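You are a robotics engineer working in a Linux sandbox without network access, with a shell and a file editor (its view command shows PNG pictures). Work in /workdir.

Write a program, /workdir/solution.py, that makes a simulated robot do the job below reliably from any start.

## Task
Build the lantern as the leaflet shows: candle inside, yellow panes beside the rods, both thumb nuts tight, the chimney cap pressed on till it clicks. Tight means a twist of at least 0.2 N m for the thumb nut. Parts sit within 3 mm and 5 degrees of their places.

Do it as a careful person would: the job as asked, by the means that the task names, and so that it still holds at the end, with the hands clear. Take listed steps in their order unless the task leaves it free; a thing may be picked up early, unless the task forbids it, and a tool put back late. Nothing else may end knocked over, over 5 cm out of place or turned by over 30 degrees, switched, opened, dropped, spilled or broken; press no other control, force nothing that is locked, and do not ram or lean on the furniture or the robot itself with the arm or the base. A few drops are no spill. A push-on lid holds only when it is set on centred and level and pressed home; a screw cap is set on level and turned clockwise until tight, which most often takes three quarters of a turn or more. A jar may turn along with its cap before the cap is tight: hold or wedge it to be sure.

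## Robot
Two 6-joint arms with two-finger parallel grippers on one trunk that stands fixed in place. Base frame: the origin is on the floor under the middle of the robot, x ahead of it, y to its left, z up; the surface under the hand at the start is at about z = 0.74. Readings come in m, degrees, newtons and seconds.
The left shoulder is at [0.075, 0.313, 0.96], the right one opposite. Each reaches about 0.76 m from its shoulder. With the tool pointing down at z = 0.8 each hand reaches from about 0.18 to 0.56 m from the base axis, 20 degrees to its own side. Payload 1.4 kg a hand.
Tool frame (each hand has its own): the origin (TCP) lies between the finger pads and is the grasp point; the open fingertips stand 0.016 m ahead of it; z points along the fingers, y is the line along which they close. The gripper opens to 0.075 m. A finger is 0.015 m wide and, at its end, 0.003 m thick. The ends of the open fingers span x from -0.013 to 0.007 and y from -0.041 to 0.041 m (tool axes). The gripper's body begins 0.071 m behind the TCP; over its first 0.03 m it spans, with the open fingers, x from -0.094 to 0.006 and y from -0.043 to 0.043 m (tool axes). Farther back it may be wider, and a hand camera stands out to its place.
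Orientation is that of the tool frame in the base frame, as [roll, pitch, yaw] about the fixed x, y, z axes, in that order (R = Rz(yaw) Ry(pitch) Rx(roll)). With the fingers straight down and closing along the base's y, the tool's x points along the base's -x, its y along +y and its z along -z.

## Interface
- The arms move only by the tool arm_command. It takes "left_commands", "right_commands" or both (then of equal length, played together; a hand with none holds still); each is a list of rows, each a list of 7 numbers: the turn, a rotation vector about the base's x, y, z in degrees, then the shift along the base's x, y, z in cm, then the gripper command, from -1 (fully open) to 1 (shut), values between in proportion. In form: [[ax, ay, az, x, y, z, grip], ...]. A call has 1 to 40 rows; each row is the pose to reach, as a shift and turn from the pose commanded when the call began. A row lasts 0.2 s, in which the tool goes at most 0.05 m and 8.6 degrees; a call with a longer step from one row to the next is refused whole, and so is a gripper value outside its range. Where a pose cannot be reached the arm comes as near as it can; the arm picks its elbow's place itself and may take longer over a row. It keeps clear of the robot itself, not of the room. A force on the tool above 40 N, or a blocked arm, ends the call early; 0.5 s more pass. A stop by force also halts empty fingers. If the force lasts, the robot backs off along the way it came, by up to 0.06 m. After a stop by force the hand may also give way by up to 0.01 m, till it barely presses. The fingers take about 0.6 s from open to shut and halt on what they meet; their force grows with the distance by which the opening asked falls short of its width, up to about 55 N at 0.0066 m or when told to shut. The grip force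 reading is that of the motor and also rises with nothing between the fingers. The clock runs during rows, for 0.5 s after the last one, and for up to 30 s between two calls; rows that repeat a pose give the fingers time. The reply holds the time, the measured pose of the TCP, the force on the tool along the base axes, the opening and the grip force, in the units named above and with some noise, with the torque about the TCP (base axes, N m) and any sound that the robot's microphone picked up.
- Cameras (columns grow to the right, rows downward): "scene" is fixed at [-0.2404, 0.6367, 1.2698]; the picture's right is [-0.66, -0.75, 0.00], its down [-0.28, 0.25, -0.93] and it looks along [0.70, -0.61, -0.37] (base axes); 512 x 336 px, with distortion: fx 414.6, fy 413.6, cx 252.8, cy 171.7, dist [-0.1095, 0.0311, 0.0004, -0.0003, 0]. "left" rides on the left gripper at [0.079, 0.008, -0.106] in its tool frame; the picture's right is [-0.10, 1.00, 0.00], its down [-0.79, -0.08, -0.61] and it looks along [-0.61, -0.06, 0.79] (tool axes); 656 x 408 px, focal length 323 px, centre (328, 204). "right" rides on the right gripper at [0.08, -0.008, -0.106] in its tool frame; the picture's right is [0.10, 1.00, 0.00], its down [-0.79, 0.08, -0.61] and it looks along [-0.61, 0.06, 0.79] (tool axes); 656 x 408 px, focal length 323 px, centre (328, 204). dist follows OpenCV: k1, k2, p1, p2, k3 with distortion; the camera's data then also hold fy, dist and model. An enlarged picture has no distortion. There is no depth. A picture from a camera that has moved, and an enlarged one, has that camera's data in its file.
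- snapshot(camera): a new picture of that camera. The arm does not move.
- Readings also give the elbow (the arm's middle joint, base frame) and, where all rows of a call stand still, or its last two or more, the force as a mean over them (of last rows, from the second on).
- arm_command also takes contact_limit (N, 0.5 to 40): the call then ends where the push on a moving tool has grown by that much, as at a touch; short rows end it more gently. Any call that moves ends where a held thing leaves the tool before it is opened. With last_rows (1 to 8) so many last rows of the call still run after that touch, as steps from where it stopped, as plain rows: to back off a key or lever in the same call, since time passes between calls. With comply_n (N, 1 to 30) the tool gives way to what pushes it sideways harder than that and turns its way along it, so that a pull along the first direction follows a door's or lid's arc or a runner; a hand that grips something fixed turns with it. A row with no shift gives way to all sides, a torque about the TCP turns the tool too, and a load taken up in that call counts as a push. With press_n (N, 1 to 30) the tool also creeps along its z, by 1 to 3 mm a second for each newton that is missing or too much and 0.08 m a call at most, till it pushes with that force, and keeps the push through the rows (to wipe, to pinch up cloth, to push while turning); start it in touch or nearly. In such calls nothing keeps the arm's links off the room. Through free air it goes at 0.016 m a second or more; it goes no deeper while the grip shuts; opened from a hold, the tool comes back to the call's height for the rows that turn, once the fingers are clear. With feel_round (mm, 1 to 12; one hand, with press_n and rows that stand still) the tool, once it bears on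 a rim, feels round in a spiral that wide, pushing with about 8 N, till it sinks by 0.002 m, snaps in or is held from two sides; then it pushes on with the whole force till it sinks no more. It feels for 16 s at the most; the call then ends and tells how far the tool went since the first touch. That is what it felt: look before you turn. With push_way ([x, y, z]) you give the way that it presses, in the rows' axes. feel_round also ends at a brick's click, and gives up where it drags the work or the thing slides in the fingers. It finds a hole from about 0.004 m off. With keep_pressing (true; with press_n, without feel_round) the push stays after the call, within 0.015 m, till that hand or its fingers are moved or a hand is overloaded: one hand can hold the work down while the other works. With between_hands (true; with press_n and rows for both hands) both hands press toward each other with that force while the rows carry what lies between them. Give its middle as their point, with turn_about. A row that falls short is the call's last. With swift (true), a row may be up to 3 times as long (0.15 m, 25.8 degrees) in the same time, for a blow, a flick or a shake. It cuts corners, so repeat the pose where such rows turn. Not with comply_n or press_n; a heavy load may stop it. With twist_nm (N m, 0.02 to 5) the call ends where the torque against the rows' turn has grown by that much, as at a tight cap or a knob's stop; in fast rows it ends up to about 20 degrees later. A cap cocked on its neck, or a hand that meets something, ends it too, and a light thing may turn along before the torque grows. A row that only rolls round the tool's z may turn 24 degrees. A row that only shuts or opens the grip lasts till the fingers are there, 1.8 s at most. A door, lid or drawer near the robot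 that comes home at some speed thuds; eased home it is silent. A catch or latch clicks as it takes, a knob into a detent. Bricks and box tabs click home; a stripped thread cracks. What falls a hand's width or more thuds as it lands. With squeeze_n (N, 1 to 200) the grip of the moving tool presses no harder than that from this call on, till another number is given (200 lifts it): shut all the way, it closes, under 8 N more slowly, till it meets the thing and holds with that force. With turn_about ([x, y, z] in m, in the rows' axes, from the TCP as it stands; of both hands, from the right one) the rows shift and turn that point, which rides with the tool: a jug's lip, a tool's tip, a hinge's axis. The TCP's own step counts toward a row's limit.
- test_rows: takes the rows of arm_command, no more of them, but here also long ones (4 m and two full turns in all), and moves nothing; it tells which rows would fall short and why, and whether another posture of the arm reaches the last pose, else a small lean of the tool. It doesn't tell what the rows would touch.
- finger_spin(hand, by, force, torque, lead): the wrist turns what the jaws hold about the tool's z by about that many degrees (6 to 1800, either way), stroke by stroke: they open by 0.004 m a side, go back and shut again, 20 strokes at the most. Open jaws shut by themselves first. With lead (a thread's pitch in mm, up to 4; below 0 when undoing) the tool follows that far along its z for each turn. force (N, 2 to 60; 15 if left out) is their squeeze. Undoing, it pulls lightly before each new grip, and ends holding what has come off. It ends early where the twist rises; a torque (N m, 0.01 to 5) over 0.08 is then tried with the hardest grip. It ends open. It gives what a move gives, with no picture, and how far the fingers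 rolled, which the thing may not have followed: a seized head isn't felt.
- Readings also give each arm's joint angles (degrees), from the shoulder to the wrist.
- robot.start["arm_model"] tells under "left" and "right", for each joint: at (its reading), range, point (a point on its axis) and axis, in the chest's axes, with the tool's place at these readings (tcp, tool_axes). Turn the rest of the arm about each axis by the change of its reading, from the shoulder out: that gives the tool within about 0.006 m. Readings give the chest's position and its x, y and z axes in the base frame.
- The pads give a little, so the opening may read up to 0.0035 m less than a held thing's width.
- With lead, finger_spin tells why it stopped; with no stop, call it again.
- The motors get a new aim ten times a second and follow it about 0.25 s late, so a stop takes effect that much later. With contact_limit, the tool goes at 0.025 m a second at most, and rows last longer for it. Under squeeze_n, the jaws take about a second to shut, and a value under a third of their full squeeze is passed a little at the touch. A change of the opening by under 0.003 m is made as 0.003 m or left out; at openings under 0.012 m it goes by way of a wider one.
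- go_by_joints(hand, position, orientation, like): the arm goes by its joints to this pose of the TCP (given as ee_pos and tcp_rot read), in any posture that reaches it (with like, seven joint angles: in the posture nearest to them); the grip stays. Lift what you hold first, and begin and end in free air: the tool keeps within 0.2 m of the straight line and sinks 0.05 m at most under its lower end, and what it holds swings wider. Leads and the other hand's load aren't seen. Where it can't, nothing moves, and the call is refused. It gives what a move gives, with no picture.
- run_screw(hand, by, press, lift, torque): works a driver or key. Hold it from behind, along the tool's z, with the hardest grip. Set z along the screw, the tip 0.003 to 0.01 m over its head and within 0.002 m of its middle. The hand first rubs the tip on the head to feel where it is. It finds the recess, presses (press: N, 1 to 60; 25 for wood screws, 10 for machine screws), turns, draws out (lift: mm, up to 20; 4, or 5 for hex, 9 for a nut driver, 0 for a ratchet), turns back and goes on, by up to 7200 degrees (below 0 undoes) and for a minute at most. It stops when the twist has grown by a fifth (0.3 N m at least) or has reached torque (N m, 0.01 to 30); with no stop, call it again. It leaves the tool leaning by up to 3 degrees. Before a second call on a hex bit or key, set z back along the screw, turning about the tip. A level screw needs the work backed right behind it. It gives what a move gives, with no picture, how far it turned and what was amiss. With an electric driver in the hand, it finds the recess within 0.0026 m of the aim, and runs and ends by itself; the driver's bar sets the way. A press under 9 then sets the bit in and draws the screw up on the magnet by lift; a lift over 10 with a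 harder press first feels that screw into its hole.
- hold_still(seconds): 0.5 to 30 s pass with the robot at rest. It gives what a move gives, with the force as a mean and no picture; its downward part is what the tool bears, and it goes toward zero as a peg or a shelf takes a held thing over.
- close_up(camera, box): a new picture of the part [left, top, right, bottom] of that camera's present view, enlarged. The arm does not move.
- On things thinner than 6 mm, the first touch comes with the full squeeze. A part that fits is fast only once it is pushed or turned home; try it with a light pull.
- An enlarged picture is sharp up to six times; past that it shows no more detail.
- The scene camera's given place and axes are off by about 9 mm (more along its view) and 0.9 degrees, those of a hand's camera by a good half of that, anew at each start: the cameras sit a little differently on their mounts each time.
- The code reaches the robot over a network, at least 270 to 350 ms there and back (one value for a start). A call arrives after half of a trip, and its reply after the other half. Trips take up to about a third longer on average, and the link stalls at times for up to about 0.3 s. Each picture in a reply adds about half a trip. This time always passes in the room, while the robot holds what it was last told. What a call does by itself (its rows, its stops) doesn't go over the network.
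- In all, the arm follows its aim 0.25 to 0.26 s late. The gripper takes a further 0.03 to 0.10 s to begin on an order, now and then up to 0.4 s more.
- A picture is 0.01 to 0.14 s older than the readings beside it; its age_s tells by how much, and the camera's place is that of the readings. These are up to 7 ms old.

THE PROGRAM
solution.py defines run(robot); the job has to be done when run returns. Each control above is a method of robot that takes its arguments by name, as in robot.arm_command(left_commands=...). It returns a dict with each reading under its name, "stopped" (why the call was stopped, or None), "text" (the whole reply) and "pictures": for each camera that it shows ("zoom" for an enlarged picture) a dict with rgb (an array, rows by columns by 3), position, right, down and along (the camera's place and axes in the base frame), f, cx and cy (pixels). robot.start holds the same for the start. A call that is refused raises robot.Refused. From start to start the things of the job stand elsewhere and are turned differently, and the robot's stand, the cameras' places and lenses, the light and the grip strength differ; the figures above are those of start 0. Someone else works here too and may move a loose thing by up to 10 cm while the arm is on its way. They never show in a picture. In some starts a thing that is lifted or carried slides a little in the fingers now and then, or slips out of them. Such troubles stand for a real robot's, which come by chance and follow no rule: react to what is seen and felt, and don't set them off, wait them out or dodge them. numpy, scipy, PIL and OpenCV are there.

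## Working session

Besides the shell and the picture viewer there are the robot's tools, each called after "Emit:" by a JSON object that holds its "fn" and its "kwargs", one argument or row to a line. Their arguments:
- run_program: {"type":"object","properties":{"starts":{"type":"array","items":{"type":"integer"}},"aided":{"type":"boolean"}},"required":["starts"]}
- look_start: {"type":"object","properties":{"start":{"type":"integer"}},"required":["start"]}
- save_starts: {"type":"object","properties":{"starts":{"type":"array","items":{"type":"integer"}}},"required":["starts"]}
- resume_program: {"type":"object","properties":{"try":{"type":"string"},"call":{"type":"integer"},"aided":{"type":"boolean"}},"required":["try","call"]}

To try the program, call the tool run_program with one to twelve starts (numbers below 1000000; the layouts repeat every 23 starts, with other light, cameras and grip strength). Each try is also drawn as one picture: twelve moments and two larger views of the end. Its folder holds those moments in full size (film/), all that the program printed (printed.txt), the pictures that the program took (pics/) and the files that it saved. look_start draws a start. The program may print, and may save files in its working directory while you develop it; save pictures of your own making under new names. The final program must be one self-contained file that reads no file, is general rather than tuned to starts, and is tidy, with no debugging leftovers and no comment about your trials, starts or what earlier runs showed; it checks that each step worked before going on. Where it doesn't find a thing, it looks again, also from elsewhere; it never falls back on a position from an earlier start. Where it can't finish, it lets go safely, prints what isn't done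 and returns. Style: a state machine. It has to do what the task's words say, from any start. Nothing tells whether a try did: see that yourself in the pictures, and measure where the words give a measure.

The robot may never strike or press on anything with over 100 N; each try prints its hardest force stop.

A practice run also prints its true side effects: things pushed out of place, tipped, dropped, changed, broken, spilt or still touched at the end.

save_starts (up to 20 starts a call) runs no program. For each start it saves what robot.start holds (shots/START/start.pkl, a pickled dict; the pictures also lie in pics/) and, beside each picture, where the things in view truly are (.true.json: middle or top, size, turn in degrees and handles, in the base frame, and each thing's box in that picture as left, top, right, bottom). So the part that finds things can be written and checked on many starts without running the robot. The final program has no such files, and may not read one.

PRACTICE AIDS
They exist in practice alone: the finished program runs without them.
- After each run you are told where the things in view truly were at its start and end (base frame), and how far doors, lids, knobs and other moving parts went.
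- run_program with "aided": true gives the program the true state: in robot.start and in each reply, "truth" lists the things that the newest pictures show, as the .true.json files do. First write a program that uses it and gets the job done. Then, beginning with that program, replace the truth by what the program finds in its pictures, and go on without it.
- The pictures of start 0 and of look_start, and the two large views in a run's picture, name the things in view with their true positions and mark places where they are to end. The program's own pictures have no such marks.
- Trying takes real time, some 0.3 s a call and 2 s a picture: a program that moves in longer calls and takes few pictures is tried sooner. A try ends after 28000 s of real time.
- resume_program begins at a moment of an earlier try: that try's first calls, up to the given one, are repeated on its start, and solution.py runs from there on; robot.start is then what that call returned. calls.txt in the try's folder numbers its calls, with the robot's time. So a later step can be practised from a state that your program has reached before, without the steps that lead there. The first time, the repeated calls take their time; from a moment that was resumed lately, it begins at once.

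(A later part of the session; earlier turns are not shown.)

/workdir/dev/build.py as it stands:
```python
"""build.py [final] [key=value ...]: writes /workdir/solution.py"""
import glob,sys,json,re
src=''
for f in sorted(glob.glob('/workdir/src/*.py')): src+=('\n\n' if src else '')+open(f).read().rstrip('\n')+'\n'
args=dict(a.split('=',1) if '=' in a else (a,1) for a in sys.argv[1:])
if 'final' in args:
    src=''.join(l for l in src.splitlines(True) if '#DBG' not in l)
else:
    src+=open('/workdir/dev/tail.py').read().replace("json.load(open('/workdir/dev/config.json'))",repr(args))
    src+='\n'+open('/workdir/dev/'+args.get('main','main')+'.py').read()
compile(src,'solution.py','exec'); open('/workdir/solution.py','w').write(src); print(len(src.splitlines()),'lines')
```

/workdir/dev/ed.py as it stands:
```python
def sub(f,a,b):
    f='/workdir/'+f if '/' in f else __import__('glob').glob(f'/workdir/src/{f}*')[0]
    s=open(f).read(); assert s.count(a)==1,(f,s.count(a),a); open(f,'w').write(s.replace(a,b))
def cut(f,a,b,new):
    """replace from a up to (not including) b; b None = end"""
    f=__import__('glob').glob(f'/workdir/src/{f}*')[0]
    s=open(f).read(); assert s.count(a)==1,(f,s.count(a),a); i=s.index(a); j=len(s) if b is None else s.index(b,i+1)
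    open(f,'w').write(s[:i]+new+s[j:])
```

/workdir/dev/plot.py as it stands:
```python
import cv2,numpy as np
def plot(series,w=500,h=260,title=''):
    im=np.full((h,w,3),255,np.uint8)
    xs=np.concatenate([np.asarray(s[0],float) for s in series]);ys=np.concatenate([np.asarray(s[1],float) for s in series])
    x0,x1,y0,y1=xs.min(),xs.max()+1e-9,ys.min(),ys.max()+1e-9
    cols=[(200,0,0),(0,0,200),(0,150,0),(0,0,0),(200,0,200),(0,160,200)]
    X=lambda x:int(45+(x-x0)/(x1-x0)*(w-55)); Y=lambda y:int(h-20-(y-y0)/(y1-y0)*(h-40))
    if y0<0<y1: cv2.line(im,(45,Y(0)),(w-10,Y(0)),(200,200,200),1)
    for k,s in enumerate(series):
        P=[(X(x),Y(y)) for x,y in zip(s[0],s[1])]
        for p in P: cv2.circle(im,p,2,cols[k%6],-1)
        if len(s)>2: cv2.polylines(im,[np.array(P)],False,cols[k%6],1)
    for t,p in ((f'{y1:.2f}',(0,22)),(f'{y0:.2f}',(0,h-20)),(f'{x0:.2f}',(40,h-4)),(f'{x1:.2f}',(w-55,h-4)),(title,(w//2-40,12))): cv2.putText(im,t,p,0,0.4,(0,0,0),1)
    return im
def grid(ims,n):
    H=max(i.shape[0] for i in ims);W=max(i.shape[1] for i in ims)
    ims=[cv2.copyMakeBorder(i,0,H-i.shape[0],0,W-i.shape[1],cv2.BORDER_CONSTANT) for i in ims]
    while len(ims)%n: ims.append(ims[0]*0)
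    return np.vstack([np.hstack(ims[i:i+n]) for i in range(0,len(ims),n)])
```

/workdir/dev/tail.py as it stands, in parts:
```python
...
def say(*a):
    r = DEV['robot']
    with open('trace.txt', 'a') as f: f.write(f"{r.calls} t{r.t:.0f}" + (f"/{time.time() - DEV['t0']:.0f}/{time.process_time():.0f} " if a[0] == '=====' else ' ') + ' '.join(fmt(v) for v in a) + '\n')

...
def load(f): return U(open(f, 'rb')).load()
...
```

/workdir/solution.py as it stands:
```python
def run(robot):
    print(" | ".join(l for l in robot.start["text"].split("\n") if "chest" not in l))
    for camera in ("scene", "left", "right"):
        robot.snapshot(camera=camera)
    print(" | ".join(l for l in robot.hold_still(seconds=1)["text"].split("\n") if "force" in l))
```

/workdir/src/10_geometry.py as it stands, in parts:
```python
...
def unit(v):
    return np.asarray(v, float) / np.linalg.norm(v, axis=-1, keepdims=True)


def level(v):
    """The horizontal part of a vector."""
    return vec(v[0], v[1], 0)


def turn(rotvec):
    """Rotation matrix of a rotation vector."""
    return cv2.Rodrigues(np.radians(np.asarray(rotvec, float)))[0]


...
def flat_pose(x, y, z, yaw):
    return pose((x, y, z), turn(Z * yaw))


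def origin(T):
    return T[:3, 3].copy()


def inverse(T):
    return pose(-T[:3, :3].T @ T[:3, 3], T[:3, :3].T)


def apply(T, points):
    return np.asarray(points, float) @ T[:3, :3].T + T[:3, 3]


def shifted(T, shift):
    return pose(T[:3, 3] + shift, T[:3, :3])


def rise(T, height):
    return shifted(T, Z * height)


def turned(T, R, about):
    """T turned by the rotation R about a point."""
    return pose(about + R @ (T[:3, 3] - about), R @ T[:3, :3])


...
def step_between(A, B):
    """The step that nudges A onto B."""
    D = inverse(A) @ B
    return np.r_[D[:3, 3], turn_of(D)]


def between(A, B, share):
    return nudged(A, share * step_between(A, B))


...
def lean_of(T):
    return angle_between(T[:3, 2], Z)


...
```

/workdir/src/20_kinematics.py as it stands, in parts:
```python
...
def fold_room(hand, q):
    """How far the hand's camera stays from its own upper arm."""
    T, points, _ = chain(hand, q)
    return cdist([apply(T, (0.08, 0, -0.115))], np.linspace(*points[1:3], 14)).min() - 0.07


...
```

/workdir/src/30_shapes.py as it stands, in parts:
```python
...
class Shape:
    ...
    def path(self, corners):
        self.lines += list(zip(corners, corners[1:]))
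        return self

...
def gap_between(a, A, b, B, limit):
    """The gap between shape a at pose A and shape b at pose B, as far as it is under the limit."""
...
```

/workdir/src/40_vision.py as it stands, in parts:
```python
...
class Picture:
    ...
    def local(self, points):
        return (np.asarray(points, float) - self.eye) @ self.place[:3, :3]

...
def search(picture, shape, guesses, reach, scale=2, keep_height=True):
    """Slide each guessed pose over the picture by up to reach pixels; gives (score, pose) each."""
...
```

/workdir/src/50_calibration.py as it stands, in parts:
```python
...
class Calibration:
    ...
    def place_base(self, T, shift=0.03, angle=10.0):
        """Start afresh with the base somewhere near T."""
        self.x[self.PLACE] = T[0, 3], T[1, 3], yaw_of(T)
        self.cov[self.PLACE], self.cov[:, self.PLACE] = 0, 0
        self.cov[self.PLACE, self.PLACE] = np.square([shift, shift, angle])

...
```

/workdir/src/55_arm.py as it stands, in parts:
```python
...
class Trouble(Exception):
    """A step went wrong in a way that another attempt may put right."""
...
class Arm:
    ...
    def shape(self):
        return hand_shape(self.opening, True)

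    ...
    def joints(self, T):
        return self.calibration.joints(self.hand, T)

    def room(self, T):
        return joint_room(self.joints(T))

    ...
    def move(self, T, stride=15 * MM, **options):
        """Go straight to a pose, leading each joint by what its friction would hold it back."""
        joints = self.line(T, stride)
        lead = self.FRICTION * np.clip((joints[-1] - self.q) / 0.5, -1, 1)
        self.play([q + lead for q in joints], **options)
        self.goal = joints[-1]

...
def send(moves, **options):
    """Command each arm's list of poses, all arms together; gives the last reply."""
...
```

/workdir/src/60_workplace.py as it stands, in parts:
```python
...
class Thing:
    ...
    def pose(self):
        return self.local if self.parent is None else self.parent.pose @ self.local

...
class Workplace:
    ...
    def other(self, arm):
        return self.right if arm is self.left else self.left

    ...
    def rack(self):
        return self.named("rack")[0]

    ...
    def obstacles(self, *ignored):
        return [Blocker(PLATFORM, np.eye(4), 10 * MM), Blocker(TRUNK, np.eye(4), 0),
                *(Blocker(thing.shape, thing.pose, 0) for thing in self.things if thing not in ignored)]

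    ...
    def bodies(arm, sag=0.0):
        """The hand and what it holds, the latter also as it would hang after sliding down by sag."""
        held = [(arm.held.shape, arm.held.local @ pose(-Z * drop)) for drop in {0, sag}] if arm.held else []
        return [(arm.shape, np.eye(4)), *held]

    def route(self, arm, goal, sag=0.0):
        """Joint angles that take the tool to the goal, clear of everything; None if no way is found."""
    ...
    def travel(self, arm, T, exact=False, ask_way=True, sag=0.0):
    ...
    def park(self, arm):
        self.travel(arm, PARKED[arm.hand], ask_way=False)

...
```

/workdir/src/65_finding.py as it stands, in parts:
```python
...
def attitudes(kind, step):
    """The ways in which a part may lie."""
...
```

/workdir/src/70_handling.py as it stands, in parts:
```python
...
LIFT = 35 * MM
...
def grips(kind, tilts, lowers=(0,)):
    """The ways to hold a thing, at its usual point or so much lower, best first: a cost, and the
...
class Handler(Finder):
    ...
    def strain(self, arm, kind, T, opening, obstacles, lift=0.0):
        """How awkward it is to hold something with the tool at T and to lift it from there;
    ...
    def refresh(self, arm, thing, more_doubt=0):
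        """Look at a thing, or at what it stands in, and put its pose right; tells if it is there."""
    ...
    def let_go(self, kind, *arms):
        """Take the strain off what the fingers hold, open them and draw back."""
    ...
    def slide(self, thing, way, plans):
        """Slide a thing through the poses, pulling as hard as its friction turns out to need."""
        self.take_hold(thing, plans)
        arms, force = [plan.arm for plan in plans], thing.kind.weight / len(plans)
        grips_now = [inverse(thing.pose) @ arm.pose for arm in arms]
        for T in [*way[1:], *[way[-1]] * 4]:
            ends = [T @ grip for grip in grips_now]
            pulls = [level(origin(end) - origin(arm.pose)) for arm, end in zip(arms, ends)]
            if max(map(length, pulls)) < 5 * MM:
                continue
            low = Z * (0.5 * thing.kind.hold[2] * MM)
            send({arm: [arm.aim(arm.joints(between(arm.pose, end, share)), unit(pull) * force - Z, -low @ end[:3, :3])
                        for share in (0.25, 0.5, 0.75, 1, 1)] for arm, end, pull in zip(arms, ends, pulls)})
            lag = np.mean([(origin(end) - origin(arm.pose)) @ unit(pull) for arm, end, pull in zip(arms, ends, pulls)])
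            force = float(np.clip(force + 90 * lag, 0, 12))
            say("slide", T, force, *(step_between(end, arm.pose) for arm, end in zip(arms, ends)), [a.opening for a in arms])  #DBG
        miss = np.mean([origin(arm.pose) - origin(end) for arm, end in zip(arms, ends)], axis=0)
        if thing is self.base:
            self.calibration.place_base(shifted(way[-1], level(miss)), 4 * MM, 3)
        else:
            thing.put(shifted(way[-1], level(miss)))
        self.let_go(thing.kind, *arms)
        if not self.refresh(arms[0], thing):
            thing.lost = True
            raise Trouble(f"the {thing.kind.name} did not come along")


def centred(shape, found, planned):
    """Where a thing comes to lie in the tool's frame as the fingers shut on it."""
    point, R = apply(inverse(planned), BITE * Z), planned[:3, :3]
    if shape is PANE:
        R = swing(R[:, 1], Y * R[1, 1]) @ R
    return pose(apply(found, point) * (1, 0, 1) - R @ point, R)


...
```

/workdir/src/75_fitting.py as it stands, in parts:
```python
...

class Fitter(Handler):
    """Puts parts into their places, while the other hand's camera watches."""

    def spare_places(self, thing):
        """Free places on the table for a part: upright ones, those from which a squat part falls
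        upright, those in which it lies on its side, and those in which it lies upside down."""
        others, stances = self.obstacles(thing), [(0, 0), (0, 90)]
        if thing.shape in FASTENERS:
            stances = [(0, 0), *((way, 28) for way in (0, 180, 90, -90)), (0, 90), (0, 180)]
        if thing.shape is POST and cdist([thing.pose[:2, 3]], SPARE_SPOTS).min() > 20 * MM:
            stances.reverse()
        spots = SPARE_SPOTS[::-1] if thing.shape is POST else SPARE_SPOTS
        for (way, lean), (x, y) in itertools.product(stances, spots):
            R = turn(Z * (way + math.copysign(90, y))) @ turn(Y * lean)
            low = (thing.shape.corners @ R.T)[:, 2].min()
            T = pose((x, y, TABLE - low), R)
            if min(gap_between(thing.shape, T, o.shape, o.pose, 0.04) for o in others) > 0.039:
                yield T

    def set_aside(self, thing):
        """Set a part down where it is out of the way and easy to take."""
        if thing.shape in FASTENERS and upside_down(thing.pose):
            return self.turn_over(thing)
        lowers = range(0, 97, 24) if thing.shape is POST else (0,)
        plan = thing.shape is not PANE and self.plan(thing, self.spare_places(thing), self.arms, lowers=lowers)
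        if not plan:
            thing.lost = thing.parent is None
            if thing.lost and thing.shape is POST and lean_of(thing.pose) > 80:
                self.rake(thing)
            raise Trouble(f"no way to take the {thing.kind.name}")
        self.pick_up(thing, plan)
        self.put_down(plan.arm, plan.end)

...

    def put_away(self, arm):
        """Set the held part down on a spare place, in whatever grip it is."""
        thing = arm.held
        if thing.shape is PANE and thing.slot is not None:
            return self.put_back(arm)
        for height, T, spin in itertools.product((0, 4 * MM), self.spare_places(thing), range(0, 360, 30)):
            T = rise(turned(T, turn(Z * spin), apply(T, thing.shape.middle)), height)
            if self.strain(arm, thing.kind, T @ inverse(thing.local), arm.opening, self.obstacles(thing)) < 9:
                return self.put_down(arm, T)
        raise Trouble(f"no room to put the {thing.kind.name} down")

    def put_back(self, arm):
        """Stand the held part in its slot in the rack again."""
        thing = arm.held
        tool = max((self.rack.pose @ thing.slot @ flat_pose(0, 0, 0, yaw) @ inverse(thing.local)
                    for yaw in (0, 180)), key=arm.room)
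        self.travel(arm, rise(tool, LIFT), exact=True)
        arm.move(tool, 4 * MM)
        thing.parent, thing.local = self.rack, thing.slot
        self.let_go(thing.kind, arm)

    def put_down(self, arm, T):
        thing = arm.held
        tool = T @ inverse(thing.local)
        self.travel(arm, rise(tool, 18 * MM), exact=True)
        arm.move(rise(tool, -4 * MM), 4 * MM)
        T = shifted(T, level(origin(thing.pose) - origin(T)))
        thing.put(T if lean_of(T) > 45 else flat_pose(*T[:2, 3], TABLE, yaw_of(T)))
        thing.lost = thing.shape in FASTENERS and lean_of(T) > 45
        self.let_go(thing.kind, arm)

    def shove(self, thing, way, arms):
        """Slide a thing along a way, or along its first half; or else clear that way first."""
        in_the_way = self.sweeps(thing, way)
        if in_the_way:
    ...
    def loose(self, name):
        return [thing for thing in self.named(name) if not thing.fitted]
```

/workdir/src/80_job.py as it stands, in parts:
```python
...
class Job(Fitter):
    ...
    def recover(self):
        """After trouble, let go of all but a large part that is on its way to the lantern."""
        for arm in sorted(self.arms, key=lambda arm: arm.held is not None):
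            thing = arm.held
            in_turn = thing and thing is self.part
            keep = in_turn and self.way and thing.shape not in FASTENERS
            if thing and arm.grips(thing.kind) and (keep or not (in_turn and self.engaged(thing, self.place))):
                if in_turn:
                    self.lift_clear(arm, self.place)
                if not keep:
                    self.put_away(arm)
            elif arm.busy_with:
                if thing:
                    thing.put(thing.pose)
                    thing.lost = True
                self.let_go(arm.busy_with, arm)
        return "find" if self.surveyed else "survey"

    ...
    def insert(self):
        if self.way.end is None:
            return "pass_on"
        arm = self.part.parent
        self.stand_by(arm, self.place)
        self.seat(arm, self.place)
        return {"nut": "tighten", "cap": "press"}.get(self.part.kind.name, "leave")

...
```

Emit:
{"fn": "resume_program", "kwargs": {
  "try": "063_start339",
  "call": 76
}}

```text
start 339: the program ran to its end; ended at 181 s after 4 calls; force stops 0; side effects: lamp base is still touched; picture: runs/064_start339/film.png
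truly, at the start (base frame, m): lantern base middle [0.465, 0.146, 0.813], turned -78.0 degrees; grooved post middle [0.6, 0.362, 0.812], turned -82.0 degrees; grooved post middle [0.555, 0.356, 0.812], turned -82.0 degrees; grooved post middle [0.509, 0.349, 0.812], turned -82.0 degrees; grooved post middle [0.464, 0.343, 0.812], turned -82.0 degrees; red glass pane middle [0.584, 0.467, 0.802], turned -82.0 degrees; red glass pane middle [0.539, 0.461, 0.802], turned -82.0 degrees; yellow glass pane middle [0.496, 0.455, 0.802], turned -82.0 degrees; yellow glass pane middle [0.451, 0.448, 0.802], turned -82.0 degrees; pillar candle middle [0.421, -0.011, 0.77], turned -145.0 degrees; lantern roof middle [0.655, -0.128, 0.781], turned -174.0 degrees; thumb nut middle [0.498, -0.069, 0.757], turned 115.0 degrees; thumb nut middle [0.485, -0.137, 0.757], turned 90.0 degrees; chimney cap middle [0.419, -0.204, 0.752], turned 144.0 degrees; striped cloth middle [0.477, -0.415, 0.761], its own corners [[0.583, -0.401, 0.753], [0.55, -0.493, 0.741], [0.472, -0.466, 0.788], [0.414, -0.319, 0.741]], 25% lying open; teal t-shirt middle [0.503, 0.689, 0.772], its own corners (two of the hem, then the upper outer ends) [[0.424, 0.685, 0.741], [0.496, 0.693, 0.741], [0.552, 0.591, 0.741], [0.448, 0.766, 0.741]], the middle of its top edge [0.587, 0.667, 0.745], 20% lying open
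truly, at the end (base frame, m): lantern base middle [0.29, 0.016, 0.813], turned -77.0 degrees; grooved post middle [0.6, 0.362, 0.812], turned -82.0 degrees; grooved post middle [0.555, 0.356, 0.812], turned -82.0 degrees; grooved post middle [0.509, 0.349, 0.812], turned -82.0 degrees; grooved post middle [0.464, 0.343, 0.812], turned -82.0 degrees; red glass pane middle [0.584, 0.467, 0.802], turned -82.0 degrees; red glass pane middle [0.539, 0.461, 0.802], turned -82.0 degrees; yellow glass pane middle [0.496, 0.455, 0.802], turned -82.0 degrees; yellow glass pane middle [0.451, 0.448, 0.802], turned -82.0 degrees; pillar candle middle [0.3, -0.275, 0.77], turned -116.0 degrees; lantern roof middle [0.655, -0.128, 0.781], turned -174.0 degrees; thumb nut middle [0.498, -0.069, 0.757], turned 115.0 degrees; thumb nut middle [0.485, -0.137, 0.757], turned 90.0 degrees; chimney cap middle [0.419, -0.204, 0.752], turned 144.0 degrees; square parts board middle [0.56, -0.11, 0.745], turned -90.0 degrees; striped cloth middle [0.477, -0.415, 0.761], its own corners [[0.583, -0.401, 0.753], [0.55, -0.493, 0.741], [0.472, -0.466, 0.788], [0.414, -0.319, 0.741]], 25% lying open
t: 177.7 | left_ee_pos: [0.2694, 0.0857, 0.8197] | left_tcp_rot: [-177.3, 31.9, 98.7] | left_force: [-0.8, 3.6, -5.6] | left_moment: [0.1, -0.05, -0.03] | left_opening: 0.0125 | left_gripper_force: 60.1 | left_joint angles: [37.9, 6.7, 0.0, 139.5, 11.3, 66.6, -39.4] | left_elbow: [0.1, 0.269, 1.222] | right_ee_pos: [0.3093, -0.0631, 0.8165] | right_tcp_rot: [-179.7, 30.0, -95.8] | right_force: [2.6, 6.3, -0.5] | right_moment: [0.1, -0.06, -0.18] | right_opening: 0.0127 | right_gripper_force: 60.1 | right_joint angles: [38.3, 15.4, 0.0, 128.6, 13.9, 69.2, -41.7] | right_elbow: [0.131, -0.244, 1.215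] | left joints allow a turn about the tool's z of: [80.0, -170.0] | right joints allow a turn about the tool's z of: [170.0, -70.0]
left_force: [-2.6, 2.5, -4.9] | left_mean force: [-1.87, 2.52, -5.11] | left_gripper_force: 59.7 | right_force: [2.6, 6.1, -0.5] | right_mean force: [3.18, 6.12, -0.22] | right_gripper_force: 60.0
```

Emit:
{"fn": "resume_program", "kwargs": {
  "try": "063_start339",
  "call": 77
}}

```text
start 339: the program ran to its end; ended at 183 s after 4 calls; force stops 1, the hardest at 40 N; side effects: lamp base is still touched; picture: runs/065_start339/film.png
truly, at the start (base frame, m): lantern base middle [0.465, 0.146, 0.813], turned -78.0 degrees; grooved post middle [0.6, 0.362, 0.812], turned -82.0 degrees; grooved post middle [0.555, 0.356, 0.812], turned -82.0 degrees; grooved post middle [0.509, 0.349, 0.812], turned -82.0 degrees; grooved post middle [0.464, 0.343, 0.812], turned -82.0 degrees; red glass pane middle [0.584, 0.467, 0.802], turned -82.0 degrees; red glass pane middle [0.539, 0.461, 0.802], turned -82.0 degrees; yellow glass pane middle [0.496, 0.455, 0.802], turned -82.0 degrees; yellow glass pane middle [0.451, 0.448, 0.802], turned -82.0 degrees; pillar candle middle [0.421, -0.011, 0.77], turned -145.0 degrees; lantern roof middle [0.655, -0.128, 0.781], turned -174.0 degrees; thumb nut middle [0.498, -0.069, 0.757], turned 115.0 degrees; thumb nut middle [0.485, -0.137, 0.757], turned 90.0 degrees; chimney cap middle [0.419, -0.204, 0.752], turned 144.0 degrees; striped cloth middle [0.477, -0.415, 0.761], its own corners [[0.583, -0.401, 0.753], [0.55, -0.493, 0.741], [0.472, -0.466, 0.788], [0.414, -0.319, 0.741]], 25% lying open; teal t-shirt middle [0.503, 0.689, 0.772], its own corners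 (two of the hem, then the upper outer ends) [[0.424, 0.685, 0.741], [0.496, 0.693, 0.741], [0.552, 0.591, 0.741], [0.448, 0.766, 0.741]], the middle of its top edge [0.587, 0.667, 0.745], 20% lying open
truly, at the end (base frame, m): lantern base middle [0.289, 0.002, 0.813], turned -78.0 degrees; grooved post middle [0.6, 0.362, 0.812], turned -82.0 degrees; grooved post middle [0.555, 0.356, 0.812], turned -82.0 degrees; grooved post middle [0.509, 0.349, 0.812], turned -82.0 degrees; grooved post middle [0.464, 0.343, 0.812], turned -82.0 degrees; red glass pane middle [0.584, 0.467, 0.802], turned -82.0 degrees; red glass pane middle [0.539, 0.461, 0.802], turned -82.0 degrees; yellow glass pane middle [0.496, 0.455, 0.802], turned -82.0 degrees; yellow glass pane middle [0.451, 0.448, 0.802], turned -82.0 degrees; pillar candle middle [0.3, -0.275, 0.77], turned -116.0 degrees; lantern roof middle [0.655, -0.128, 0.781], turned -174.0 degrees; thumb nut middle [0.498, -0.069, 0.757], turned 115.0 degrees; thumb nut middle [0.485, -0.137, 0.757], turned 90.0 degrees; chimney cap middle [0.419, -0.204, 0.752], turned 144.0 degrees; square parts board middle [0.56, -0.11, 0.745], turned -90.0 degrees; striped cloth middle [0.477, -0.415, 0.761], its own corners [[0.583, -0.401, 0.753], [0.55, -0.493, 0.741], [0.472, -0.466, 0.788], [0.414, -0.319, 0.741]], 25% lying open
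t: 179.2 | left_ee_pos: [0.2699, 0.0741, 0.8189] | left_tcp_rot: [-177.8, 32.3, 97.5] | left_force: [-0.1, -1.2, -4.6] | left_moment: [0.13, -0.21, 0.08] | left_opening: 0.0127 | left_gripper_force: 60.1 | left_joint angles: [39.7, 8.1, 0.0, 138.2, 10.3, 67.0, -38.6] | left_elbow: [0.104, 0.263, 1.221] | right_ee_pos: [0.3076, -0.0732, 0.817] | right_tcp_rot: [179.9, 30.9, -97.1] | right_force: [-6.1, -5.0, -0.1] | right_moment: [0.23, -0.23, -0.05] | right_opening: 0.0125 | right_gripper_force: 60.1 | right_joint angles: [36.6, 13.7, 0.0, 131.0, 12.8, 68.1, -42.0] | right_elbow: [0.126, -0.251, 1.216] | left joints allow a turn about the tool's z of: [80.0, -170.0] | right joints allow a turn about the tool's z of: [170.0, -70.0] | stops so far: 1, the hardest at 40 N | stopped in row 4 (left hand): the force on the tool passed its limit at 40 N (the readings are from after the stop); the commanded pose is now the measured one
left_force: [-1.2, -0.8, -1.8] | left_mean force: [-0.48, -0.88, -2.09] | left_gripper_force: 59.7 | right_force: [-2.6, -3.0, 0.1] | right_mean force: [-2.76, -2.89, 0.68] | right_gripper_force: 59.6
```

```bash
cd /workdir && python3 dev/build.py final && ls runs/065_start339/pics runs/065_start339/film | tr '\n' ' ' && python3 - <<'E'
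import cv2,glob,numpy as np
fs=sorted(glob.glob('/workdir/runs/065_start339/pics/*.png'))[-3:]
ims=[cv2.resize(cv2.imread(f),(600,380)) for f in fs]
f=sorted(glob.glob('/workdir/runs/065_start339/film/*.png'))[-1]
ims.append(cv2.resize(cv2.imread(f),(600,380)))
cv2.imwrite('/workdir/tmp/a.png',np.vstack([np.hstack(ims[:2]),np.hstack(ims[2:])]))
E
```

```text
2639 lines
runs/065_start339/film: 00_176s.png 01_176s.png 02_176s.png 03_180s.png 04_180s.png 05_180s.png 06_180s.png 07_180s.png 08_180s.png 09_183s.png 10_183s.png 11_183s.png  runs/065_start339/pics: 101_scene.json 101_scene.png 102_left.json 102_left.png 103_right.json 103_right.png 
```

View /workdir/tmp/a.png

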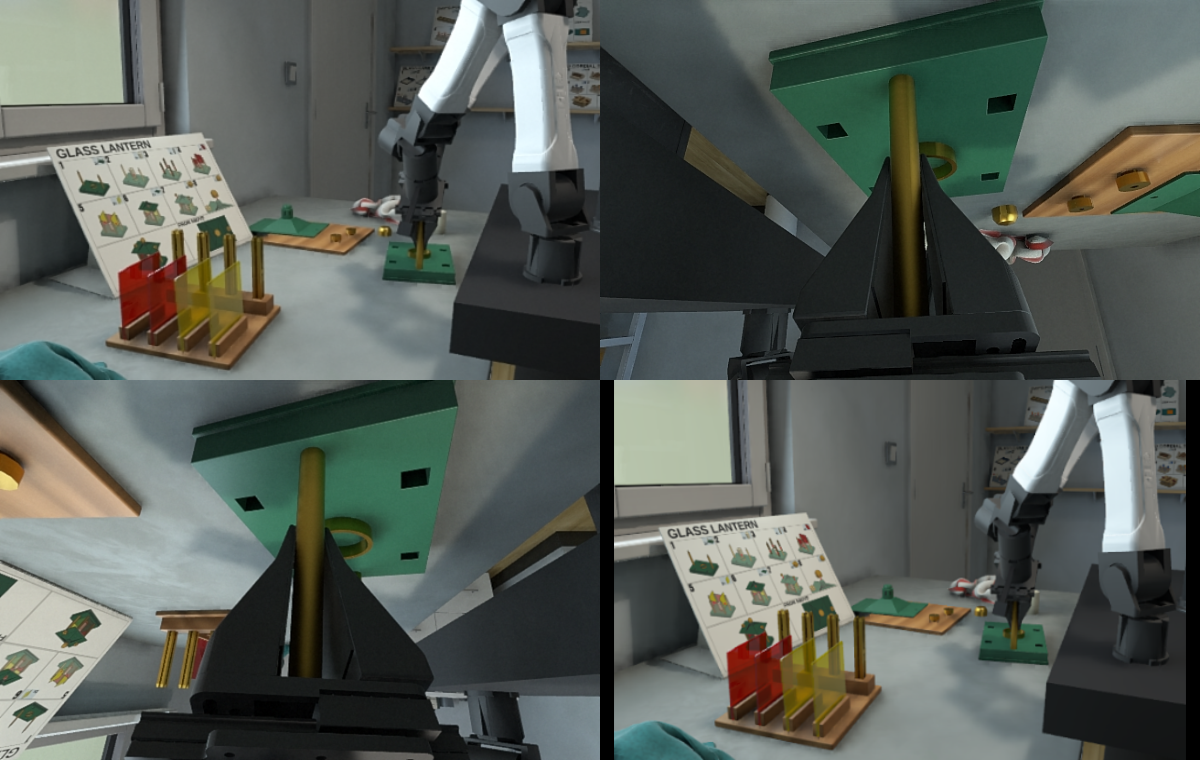

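```bash
cd /workdir/dev && cat > pa1.py <<'E'
from base import *
j=load('/workdir/runs/058_start316/ck/188.pkl')
th=j.loose('post')[0]
for a in j.arms: a.q=a.goal=a.joints(PARKED[a.hand])
arm=j.left
for tilt in (0,20,30,45,52,60,75,90,-20,-30,-45,-52,-60,-75,-90):
    G=grips(th.kind,(tilt,))[0][1][0]
    th.parent,th.local,arm.held=arm,inverse(G),th; arm.opening=14*MM
    out=[]
    for height, T, spin in itertools.product((0, 4 * MM), j.spare_places(th), range(0, 360, 30)):
        T = rise(turned(T, turn(Z * spin), apply(T, th.shape.middle)), height)
        tool=T@inverse(th.local)
        s=j.strain(arm, th.kind, tool, arm.opening, j.obstacles(th))
        if s < 9:
            up=rise(tool,18*MM); q=arm.joints(up)
            p=j.route(arm,up)
            out.append(f"{origin(T)[:2].round(2)} lean{lean_of(T):.0f} s{s:.1f} fold {fold_room(arm.hand,arm.joints(tool))*1e3:.0f},{fold_room(arm.hand,q)*1e3:.0f} gap {j.gap(j.bodies(arm),up,j.obstacles(th))*1e3:.0f} route {p and len(p)}")
            if len(out)==2: break
    print(tilt,out,flush=True)
E
python3 pa1.py
```

```text
0 ['[0.3  0.27] lean0 s2.8 fold 185,186 gap 18 route 13', '[0.3  0.27] lean0 s3.2 fold 196,197 gap 18 route 15']
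20 ['[0.3  0.27] lean0 s3.8 fold 203,202 gap 18 route 15', '[0.3  0.27] lean0 s2.6 fold 169,167 gap 18 route 13']
30 ['[0.3  0.27] lean0 s2.8 fold 176,173 gap 18 route 14', '[0.3  0.27] lean0 s3.4 fold 113,109 gap 18 route 9']
45 ['[0.3  0.27] lean0 s3.8 fold 164,158 gap 18 route 15', '[0.3  0.34] lean0 s3.3 fold 161,155 gap 18 route 15']
52 ['[0.3  0.27] lean0 s4.8 fold 170,163 gap 18 route 17', '[0.3  0.34] lean0 s4.1 fold 168,161 gap 18 route 16']
60 ['[ 0.3  -0.34] lean0 s1.7 fold 303,298 gap 18 route None', '[ 0.3  -0.34] lean0 s3.2 fold 310,305 gap 18 route None']
75 ['[ 0.3  -0.41] lean0 s5.8 fold 324,321 gap 18 route None', '[ 0.3  -0.34] lean0 s1.6 fold 344,342 gap 18 route None']
90 []
-20 ['[0.3  0.27] lean0 s2.4 fold 165,165 gap 18 route 11', '[0.3  0.27] lean0 s7.2 fold 186,188 gap 18 route 15']
-30 ['[0.3  0.27] lean0 s2.2 fold 153,153 gap 18 route 10', '[0.3  0.27] lean0 s3.3 fold 155,157 gap 18 route 12']
-45 ['[0.3  0.27] lean0 s1.9 fold 132,131 gap 18 route 12', '[0.3  0.27] lean0 s3.3 fold 131,132 gap 18 route 13']
-52 ['[0.3  0.27] lean0 s2.0 fold 122,120 gap 18 route 13', '[0.3  0.27] lean0 s2.7 fold 120,120 gap 18 route 14']
-60 ['[0.3  0.27] lean0 s2.2 fold 109,107 gap 18 route 15', '[0.3  0.34] lean0 s5.0 fold 115,114 gap 6 route 15']
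-75 ['[0.3  0.34] lean0 s6.4 fold 87,84 gap 2 route 18', '[0.3  0.34] lean0 s6.5 fold 86,84 gap 2 route 18']
-90 []
```

```bash
cd /workdir && python3 - <<'E'
import glob,re,numpy as np
L=[];R=[]
for f in glob.glob('runs/0[3-6]*_start*/replies.txt'):
    l=[];r=[]
    for line in open(f,errors='ignore'):
        m=re.search(r'left_ee_pos: \[(.*?)\]',line)
        if m: l.append([*map(float,m[1].split(',')),int(line.split()[0][1:])])
        m=re.search(r'right_ee_pos: \[(.*?)\]',line)
        if m: r.append([*map(float,m[1].split(',')),int(line.split()[0][1:])])
    if l: L.append((min(l,key=lambda p:p[1]),f.split('/')[1]))
    if r: R.append((max(r,key=lambda p:p[1]),f.split('/')[1]))
print(len(L))
for x in sorted(L,key=lambda x:x[0][1])[:12]: print('L',x)
for x in sorted(R,key=lambda x:-x[0][1])[:8]: print('R',x)
E
grep -a -c "no free way" runs/0[3-6]*/trace.txt | grep -v ":0"
```

```text
139
L ([0.3052, -0.2762, 0.8762, 305], '042_start203')
L ([0.2343, -0.2281, 0.7937, 68], '054_start304')
L ([0.2381, -0.2275, 0.7926, 66], '060_start327')
L ([0.2365, -0.2274, 0.7941, 67], '033_start120')
L ([0.3247, -0.0949, 0.8784, 111], '033_start130')
L ([0.3252, -0.0906, 0.9024, 98], '058_start314')
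L ([0.3173, -0.0904, 0.9002, 99], '039_start194')
L ([0.3246, -0.0902, 0.8854, 107], '053_start291')
L ([0.2483, -0.0902, 0.8903, 154], '030_start12')
L ([0.2355, -0.0893, 0.8976, 139], '041_start203')
L ([0.2376, -0.089, 0.9128, 121], '058_start318')
L ([0.2385, -0.089, 0.9041, 151], '033_start122')
R ([0.3099, 0.2736, 0.8478, 271], '051_start277')
R ([0.3003, 0.2695, 0.8606, 244], '042_start198')
R ([0.4151, 0.2534, 0.8315, 369], '052_start283')
R ([0.4518, 0.2333, 0.8302, 254], '053_start300')
R ([0.4584, 0.2225, 0.8752, 350], '051_start283')
R ([0.4811, 0.2023, 0.8378, 305], '052_start289')
R ([0.4365, 0.1852, 0.8874, 232], '051_start280')
R ([0.417, 0.1509, 0.9827, 8], '033_start120')
runs/031_start120/trace.txt:1
runs/042_start198/trace.txt:1
runs/042_start203/trace.txt:2
runs/044_start206/trace.txt:3
runs/048_start232/trace.txt:1
```

```bash
cd /workdir && python3 - <<'E'
import sys; sys.path.insert(0,'/workdir/dev')
from ed import *
cut('75','    def spare_places(self, thing):','    def set_aside(self, thing):','''    def spare_places(self, thing, turns):
        """Free places on the table for a part, in one after the other of these attitudes."""
        others, spots = self.obstacles(thing), SPARE_SPOTS[::-1] if thing.shape is POST else SPARE_SPOTS
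        for R, (x, y) in itertools.product(turns, spots):
            R = turn(Z * math.copysign(90, y)) @ R
            T = pose((x, y, TABLE - (thing.shape.corners @ R.T)[:, 2].min()), R)
            if min(gap_between(thing.shape, T, o.shape, o.pose, 0.04) for o in others) > 0.039:
                yield T

''')
sub('75','''class Fitter(Handler):
''','''def stances(thing):
    """The attitudes in which to set a part down: upright, such that a squat part falls upright,
    on its side, and upside down. A stray post is first laid where it is easy to take."""
    found = [(0, 0), (0, 90)]
    if thing.shape in FASTENERS:
        found = [(0, 0), *((way, 28) for way in (0, 180, 90, -90)), (0, 90), (0, 180)]
    if thing.shape is POST and (cdist([thing.pose[:2, 3]], SPARE_SPOTS).min() > 20 * MM or 5 < lean_of(thing.pose) < 85):
        found.reverse()
    return [turn(Z * way) @ turn(Y * lean) for way, lean in found]


class Fitter(Handler):
''')
sub('75','''        plan = thing.shape is not PANE and self.plan(thing, self.spare_places(thing), self.arms, lowers=lowers)
''','''        places = self.spare_places(thing, stances(thing))
        plan = thing.shape is not PANE and self.plan(thing, places, self.arms, lowers=lowers)
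''')
cut('75','    def put_away(self, arm):','    def put_down(self, arm, T):','''    def put_away(self, arm):
        """Set the held part down, in whatever grip it is: in its slot, on a spare place or, failing
        that, just as it hangs under the hand."""
        thing = arm.held
        with suppress(Trouble):
            self.park(self.other(arm))
        if thing.shape is PANE and thing.slot is not None and self.put_back(arm):
            return
        hanging = [FINGERS_DOWN @ thing.local[:3, :3]]
        for turns, heights in ((stances(thing), (0, 4)), (hanging, (0, 4, 8))):
            for height, T, spin in itertools.product(heights, self.spare_places(thing, turns), range(0, 360, 30)):
                T = rise(turned(T, turn(Z * spin), apply(T, thing.shape.middle)), height * MM)
                tool = T @ inverse(thing.local)
                if (self.strain(arm, thing.kind, tool, arm.opening, self.obstacles(thing)) < 9
                        and self.route(arm, rise(tool, LIFT / 2))):
                    self.put_down(arm, T)
                    thing.lost |= turns is hanging
                    return
        raise Trouble(f"no room to put the {thing.kind.name} down")

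    def put_back(self, arm):
        """Stand the held part in its slot in the rack again; tells if there was a way to."""
        thing = arm.held
        tool = max((self.rack.pose @ thing.slot @ flat_pose(0, 0, 0, yaw) @ inverse(thing.local)
                    for yaw in (0, 180)), key=arm.room)
        if arm.room(tool) < 0 or not self.route(arm, rise(tool, LIFT)):
            return False
        self.travel(arm, rise(tool, LIFT), exact=True)
        arm.move(tool, 4 * MM)
        thing.parent, thing.local = self.rack, thing.slot
        self.let_go(thing.kind, arm)
        return True

''')
sub('75','self.travel(arm, rise(tool, 18 * MM), exact=True)','self.travel(arm, rise(tool, LIFT / 2), exact=True)')
cut('70','''        grips_now = [inverse(thing.pose) @ arm.pose for arm in arms]''','''def centred(''','''        grips_now, thing.lost = [inverse(thing.pose) @ arm.pose for arm in arms], True
        low = Z * (0.5 * thing.kind.hold[2] * MM)
        for T in [*way[1:], *[way[-1]] * 4]:
            ends = [T @ grip for grip in grips_now]
            pulls = [level(origin(end) - origin(arm.pose)) for arm, end in zip(arms, ends)]
            if max(map(length, pulls)) >= 5 * MM:
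                send({arm: [arm.aim(arm.joints(between(arm.pose, end, share)), way * force - Z, -low @ end[:3, :3])
                            for share in (0.25, 0.5, 0.75, 1, 1)] for arm, end, way in zip(arms, ends, unit(pulls))})
                lags = [(origin(end) - origin(arm.pose)) @ way for arm, end, way in zip(arms, ends, unit(pulls))]
                force = float(np.clip(force + 90 * np.mean(lags), 0, 12))
                say("slide", T, force, *(step_between(end, arm.pose) for arm, end in zip(arms, ends)), [a.opening for a in arms])  #DBG
            T = shifted(T, level(np.mean([origin(arm.pose) - origin(end) for arm, end in zip(arms, ends)], axis=0)))
            if thing is self.base:
                self.calibration.place_base(T, 4 * MM, 3)
            else:
                thing.put(T)
        self.let_go(thing.kind, *arms)
        if not self.refresh(arms[0], thing):
            raise Trouble(f"the {thing.kind.name} did not come along")
        thing.lost = False


''')
sub('70','''way * force - Z, -low @ end[:3, :3])
                            for share in (0.25, 0.5, 0.75, 1, 1)] for arm, end, way in zip(arms, ends, unit(pulls))})
                lags = [(origin(end) - origin(arm.pose)) @ way for arm, end, way in zip(arms, ends, unit(pulls))]''','''pull * force - Z, -low @ end[:3, :3])
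                            for share in (0.25, 0.5, 0.75, 1, 1)] for arm, end, pull in zip(arms, ends, unit(pulls))})
                lags = [(origin(end) - origin(arm.pose)) @ pull for arm, end, pull in zip(arms, ends, unit(pulls))]''')
sub('80','''        """After trouble, let go of all but a large part that is on its way to the lantern."""
''','''        """After trouble, let go of all but a large part that is on its way to the lantern; if the
        troubles go on, let go of that too, so as to take it afresh."""
''')
sub('80','''            keep = in_turn and self.way and thing.shape not in FASTENERS
''','''            keep = in_turn and self.way and thing.shape not in FASTENERS and (self.setbacks % 6 or self.way.end is None)
''')
E
cat dev/ed.py; grep -n "spare_places" src/* dev/*.py | cut -c1-140; sed -n '/def slide/,/^def centred/p' src/70_handling.py; python3 dev/build.py final; awk 'length>120' solution.py
```

```text
def sub(f,a,b):
    f='/workdir/'+f if '/' in f else __import__('glob').glob(f'/workdir/src/{f}*')[0]
    s=open(f).read(); assert s.count(a)==1,(f,s.count(a),a); open(f,'w').write(s.replace(a,b))
def cut(f,a,b,new):
    """replace from a up to (not including) b; b None = end"""
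    f=__import__('glob').glob(f'/workdir/src/{f}*')[0]
    s=open(f).read(); assert s.count(a)==1,(f,s.count(a),a); i=s.index(a); j=len(s) if b is None else s.index(b,i+1)
    open(f,'w').write(s[:i]+new+s[j:])
src/75_fitting.py:38:    def spare_places(self, thing, turns):
src/75_fitting.py:52:        places = self.spare_places(thing, stances(thing))
src/75_fitting.py:134:            for height, T, spin in itertools.product(heights, self.spare_places(thing, turns), range(0, 360, 30)):
dev/chain.py:21:                p=job.plan(t,job.spare_places(t),job.arms)
dev/f3.py:18:                for T in w.spare_places(thing):
dev/f5.py:10:        p=w.plan(thing,w.spare_places(thing),w.arms)
dev/flip3.py:14:        p=job.plan(t,job.spare_places(t),job.arms,lowers=lowers)
dev/pa1.py:10:    for height, T, spin in itertools.product((0, 4 * MM), j.spare_places(th), range(0, 360, 30)):
dev/x5.py:3:ups=list(w.spare_places(th)); print([fmt(T) for T in ups])
    def slide(self, thing, way, plans):
        """Slide a thing through the poses, pulling as hard as its friction turns out to need."""
        self.take_hold(thing, plans)
        arms, force = [plan.arm for plan in plans], thing.kind.weight / len(plans)
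        grips_now, thing.lost = [inverse(thing.pose) @ arm.pose for arm in arms], True
        low = Z * (0.5 * thing.kind.hold[2] * MM)
        for T in [*way[1:], *[way[-1]] * 4]:
            ends = [T @ grip for grip in grips_now]
            pulls = [level(origin(end) - origin(arm.pose)) for arm, end in zip(arms, ends)]
            if max(map(length, pulls)) >= 5 * MM:
                send({arm: [arm.aim(arm.joints(between(arm.pose, end, share)), pull * force - Z, -low @ end[:3, :3])
                            for share in (0.25, 0.5, 0.75, 1, 1)] for arm, end, pull in zip(arms, ends, unit(pulls))})
                lags = [(origin(end) - origin(arm.pose)) @ pull for arm, end, pull in zip(arms, ends, unit(pulls))]
                force = float(np.clip(force + 90 * np.mean(lags), 0, 12))
                say("slide", T, force, *(step_between(end, arm.pose) for arm, end in zip(arms, ends)), [a.opening for a in arms])  #DBG
            T = shifted(T, level(np.mean([origin(arm.pose) - origin(end) for arm, end in zip(arms, ends)], axis=0)))
            if thing is self.base:
                self.calibration.place_base(T, 4 * MM, 3)
            else:
                thing.put(T)
        self.let_go(thing.kind, *arms)
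        if not self.refresh(arms[0], thing):
            raise Trouble(f"the {thing.kind.name} did not come along")
        thing.lost = False


def centred(shape, found, planned):
2656 lines
    if thing.shape is POST and (cdist([thing.pose[:2, 3]], SPARE_SPOTS).min() > 20 * MM or 5 < lean_of(thing.pose) < 85):
```

```bash
cd /workdir && python3 - <<'E'
import cv2,glob,numpy as np
ims=[]
for s in (337,340):
    fs=sorted(glob.glob(f'/workdir/runs/063_start{s}/pics/*.png'))
    for f in fs[-6:-3]+fs[-2:-1]:
        ims.append(cv2.resize(cv2.imread(f),(400,250))[::-1,::-1])
cv2.imwrite('/workdir/tmp/a.png',np.vstack([np.hstack(ims[:4]),np.hstack(ims[4:])]))
E
```

```text
(no output)
```

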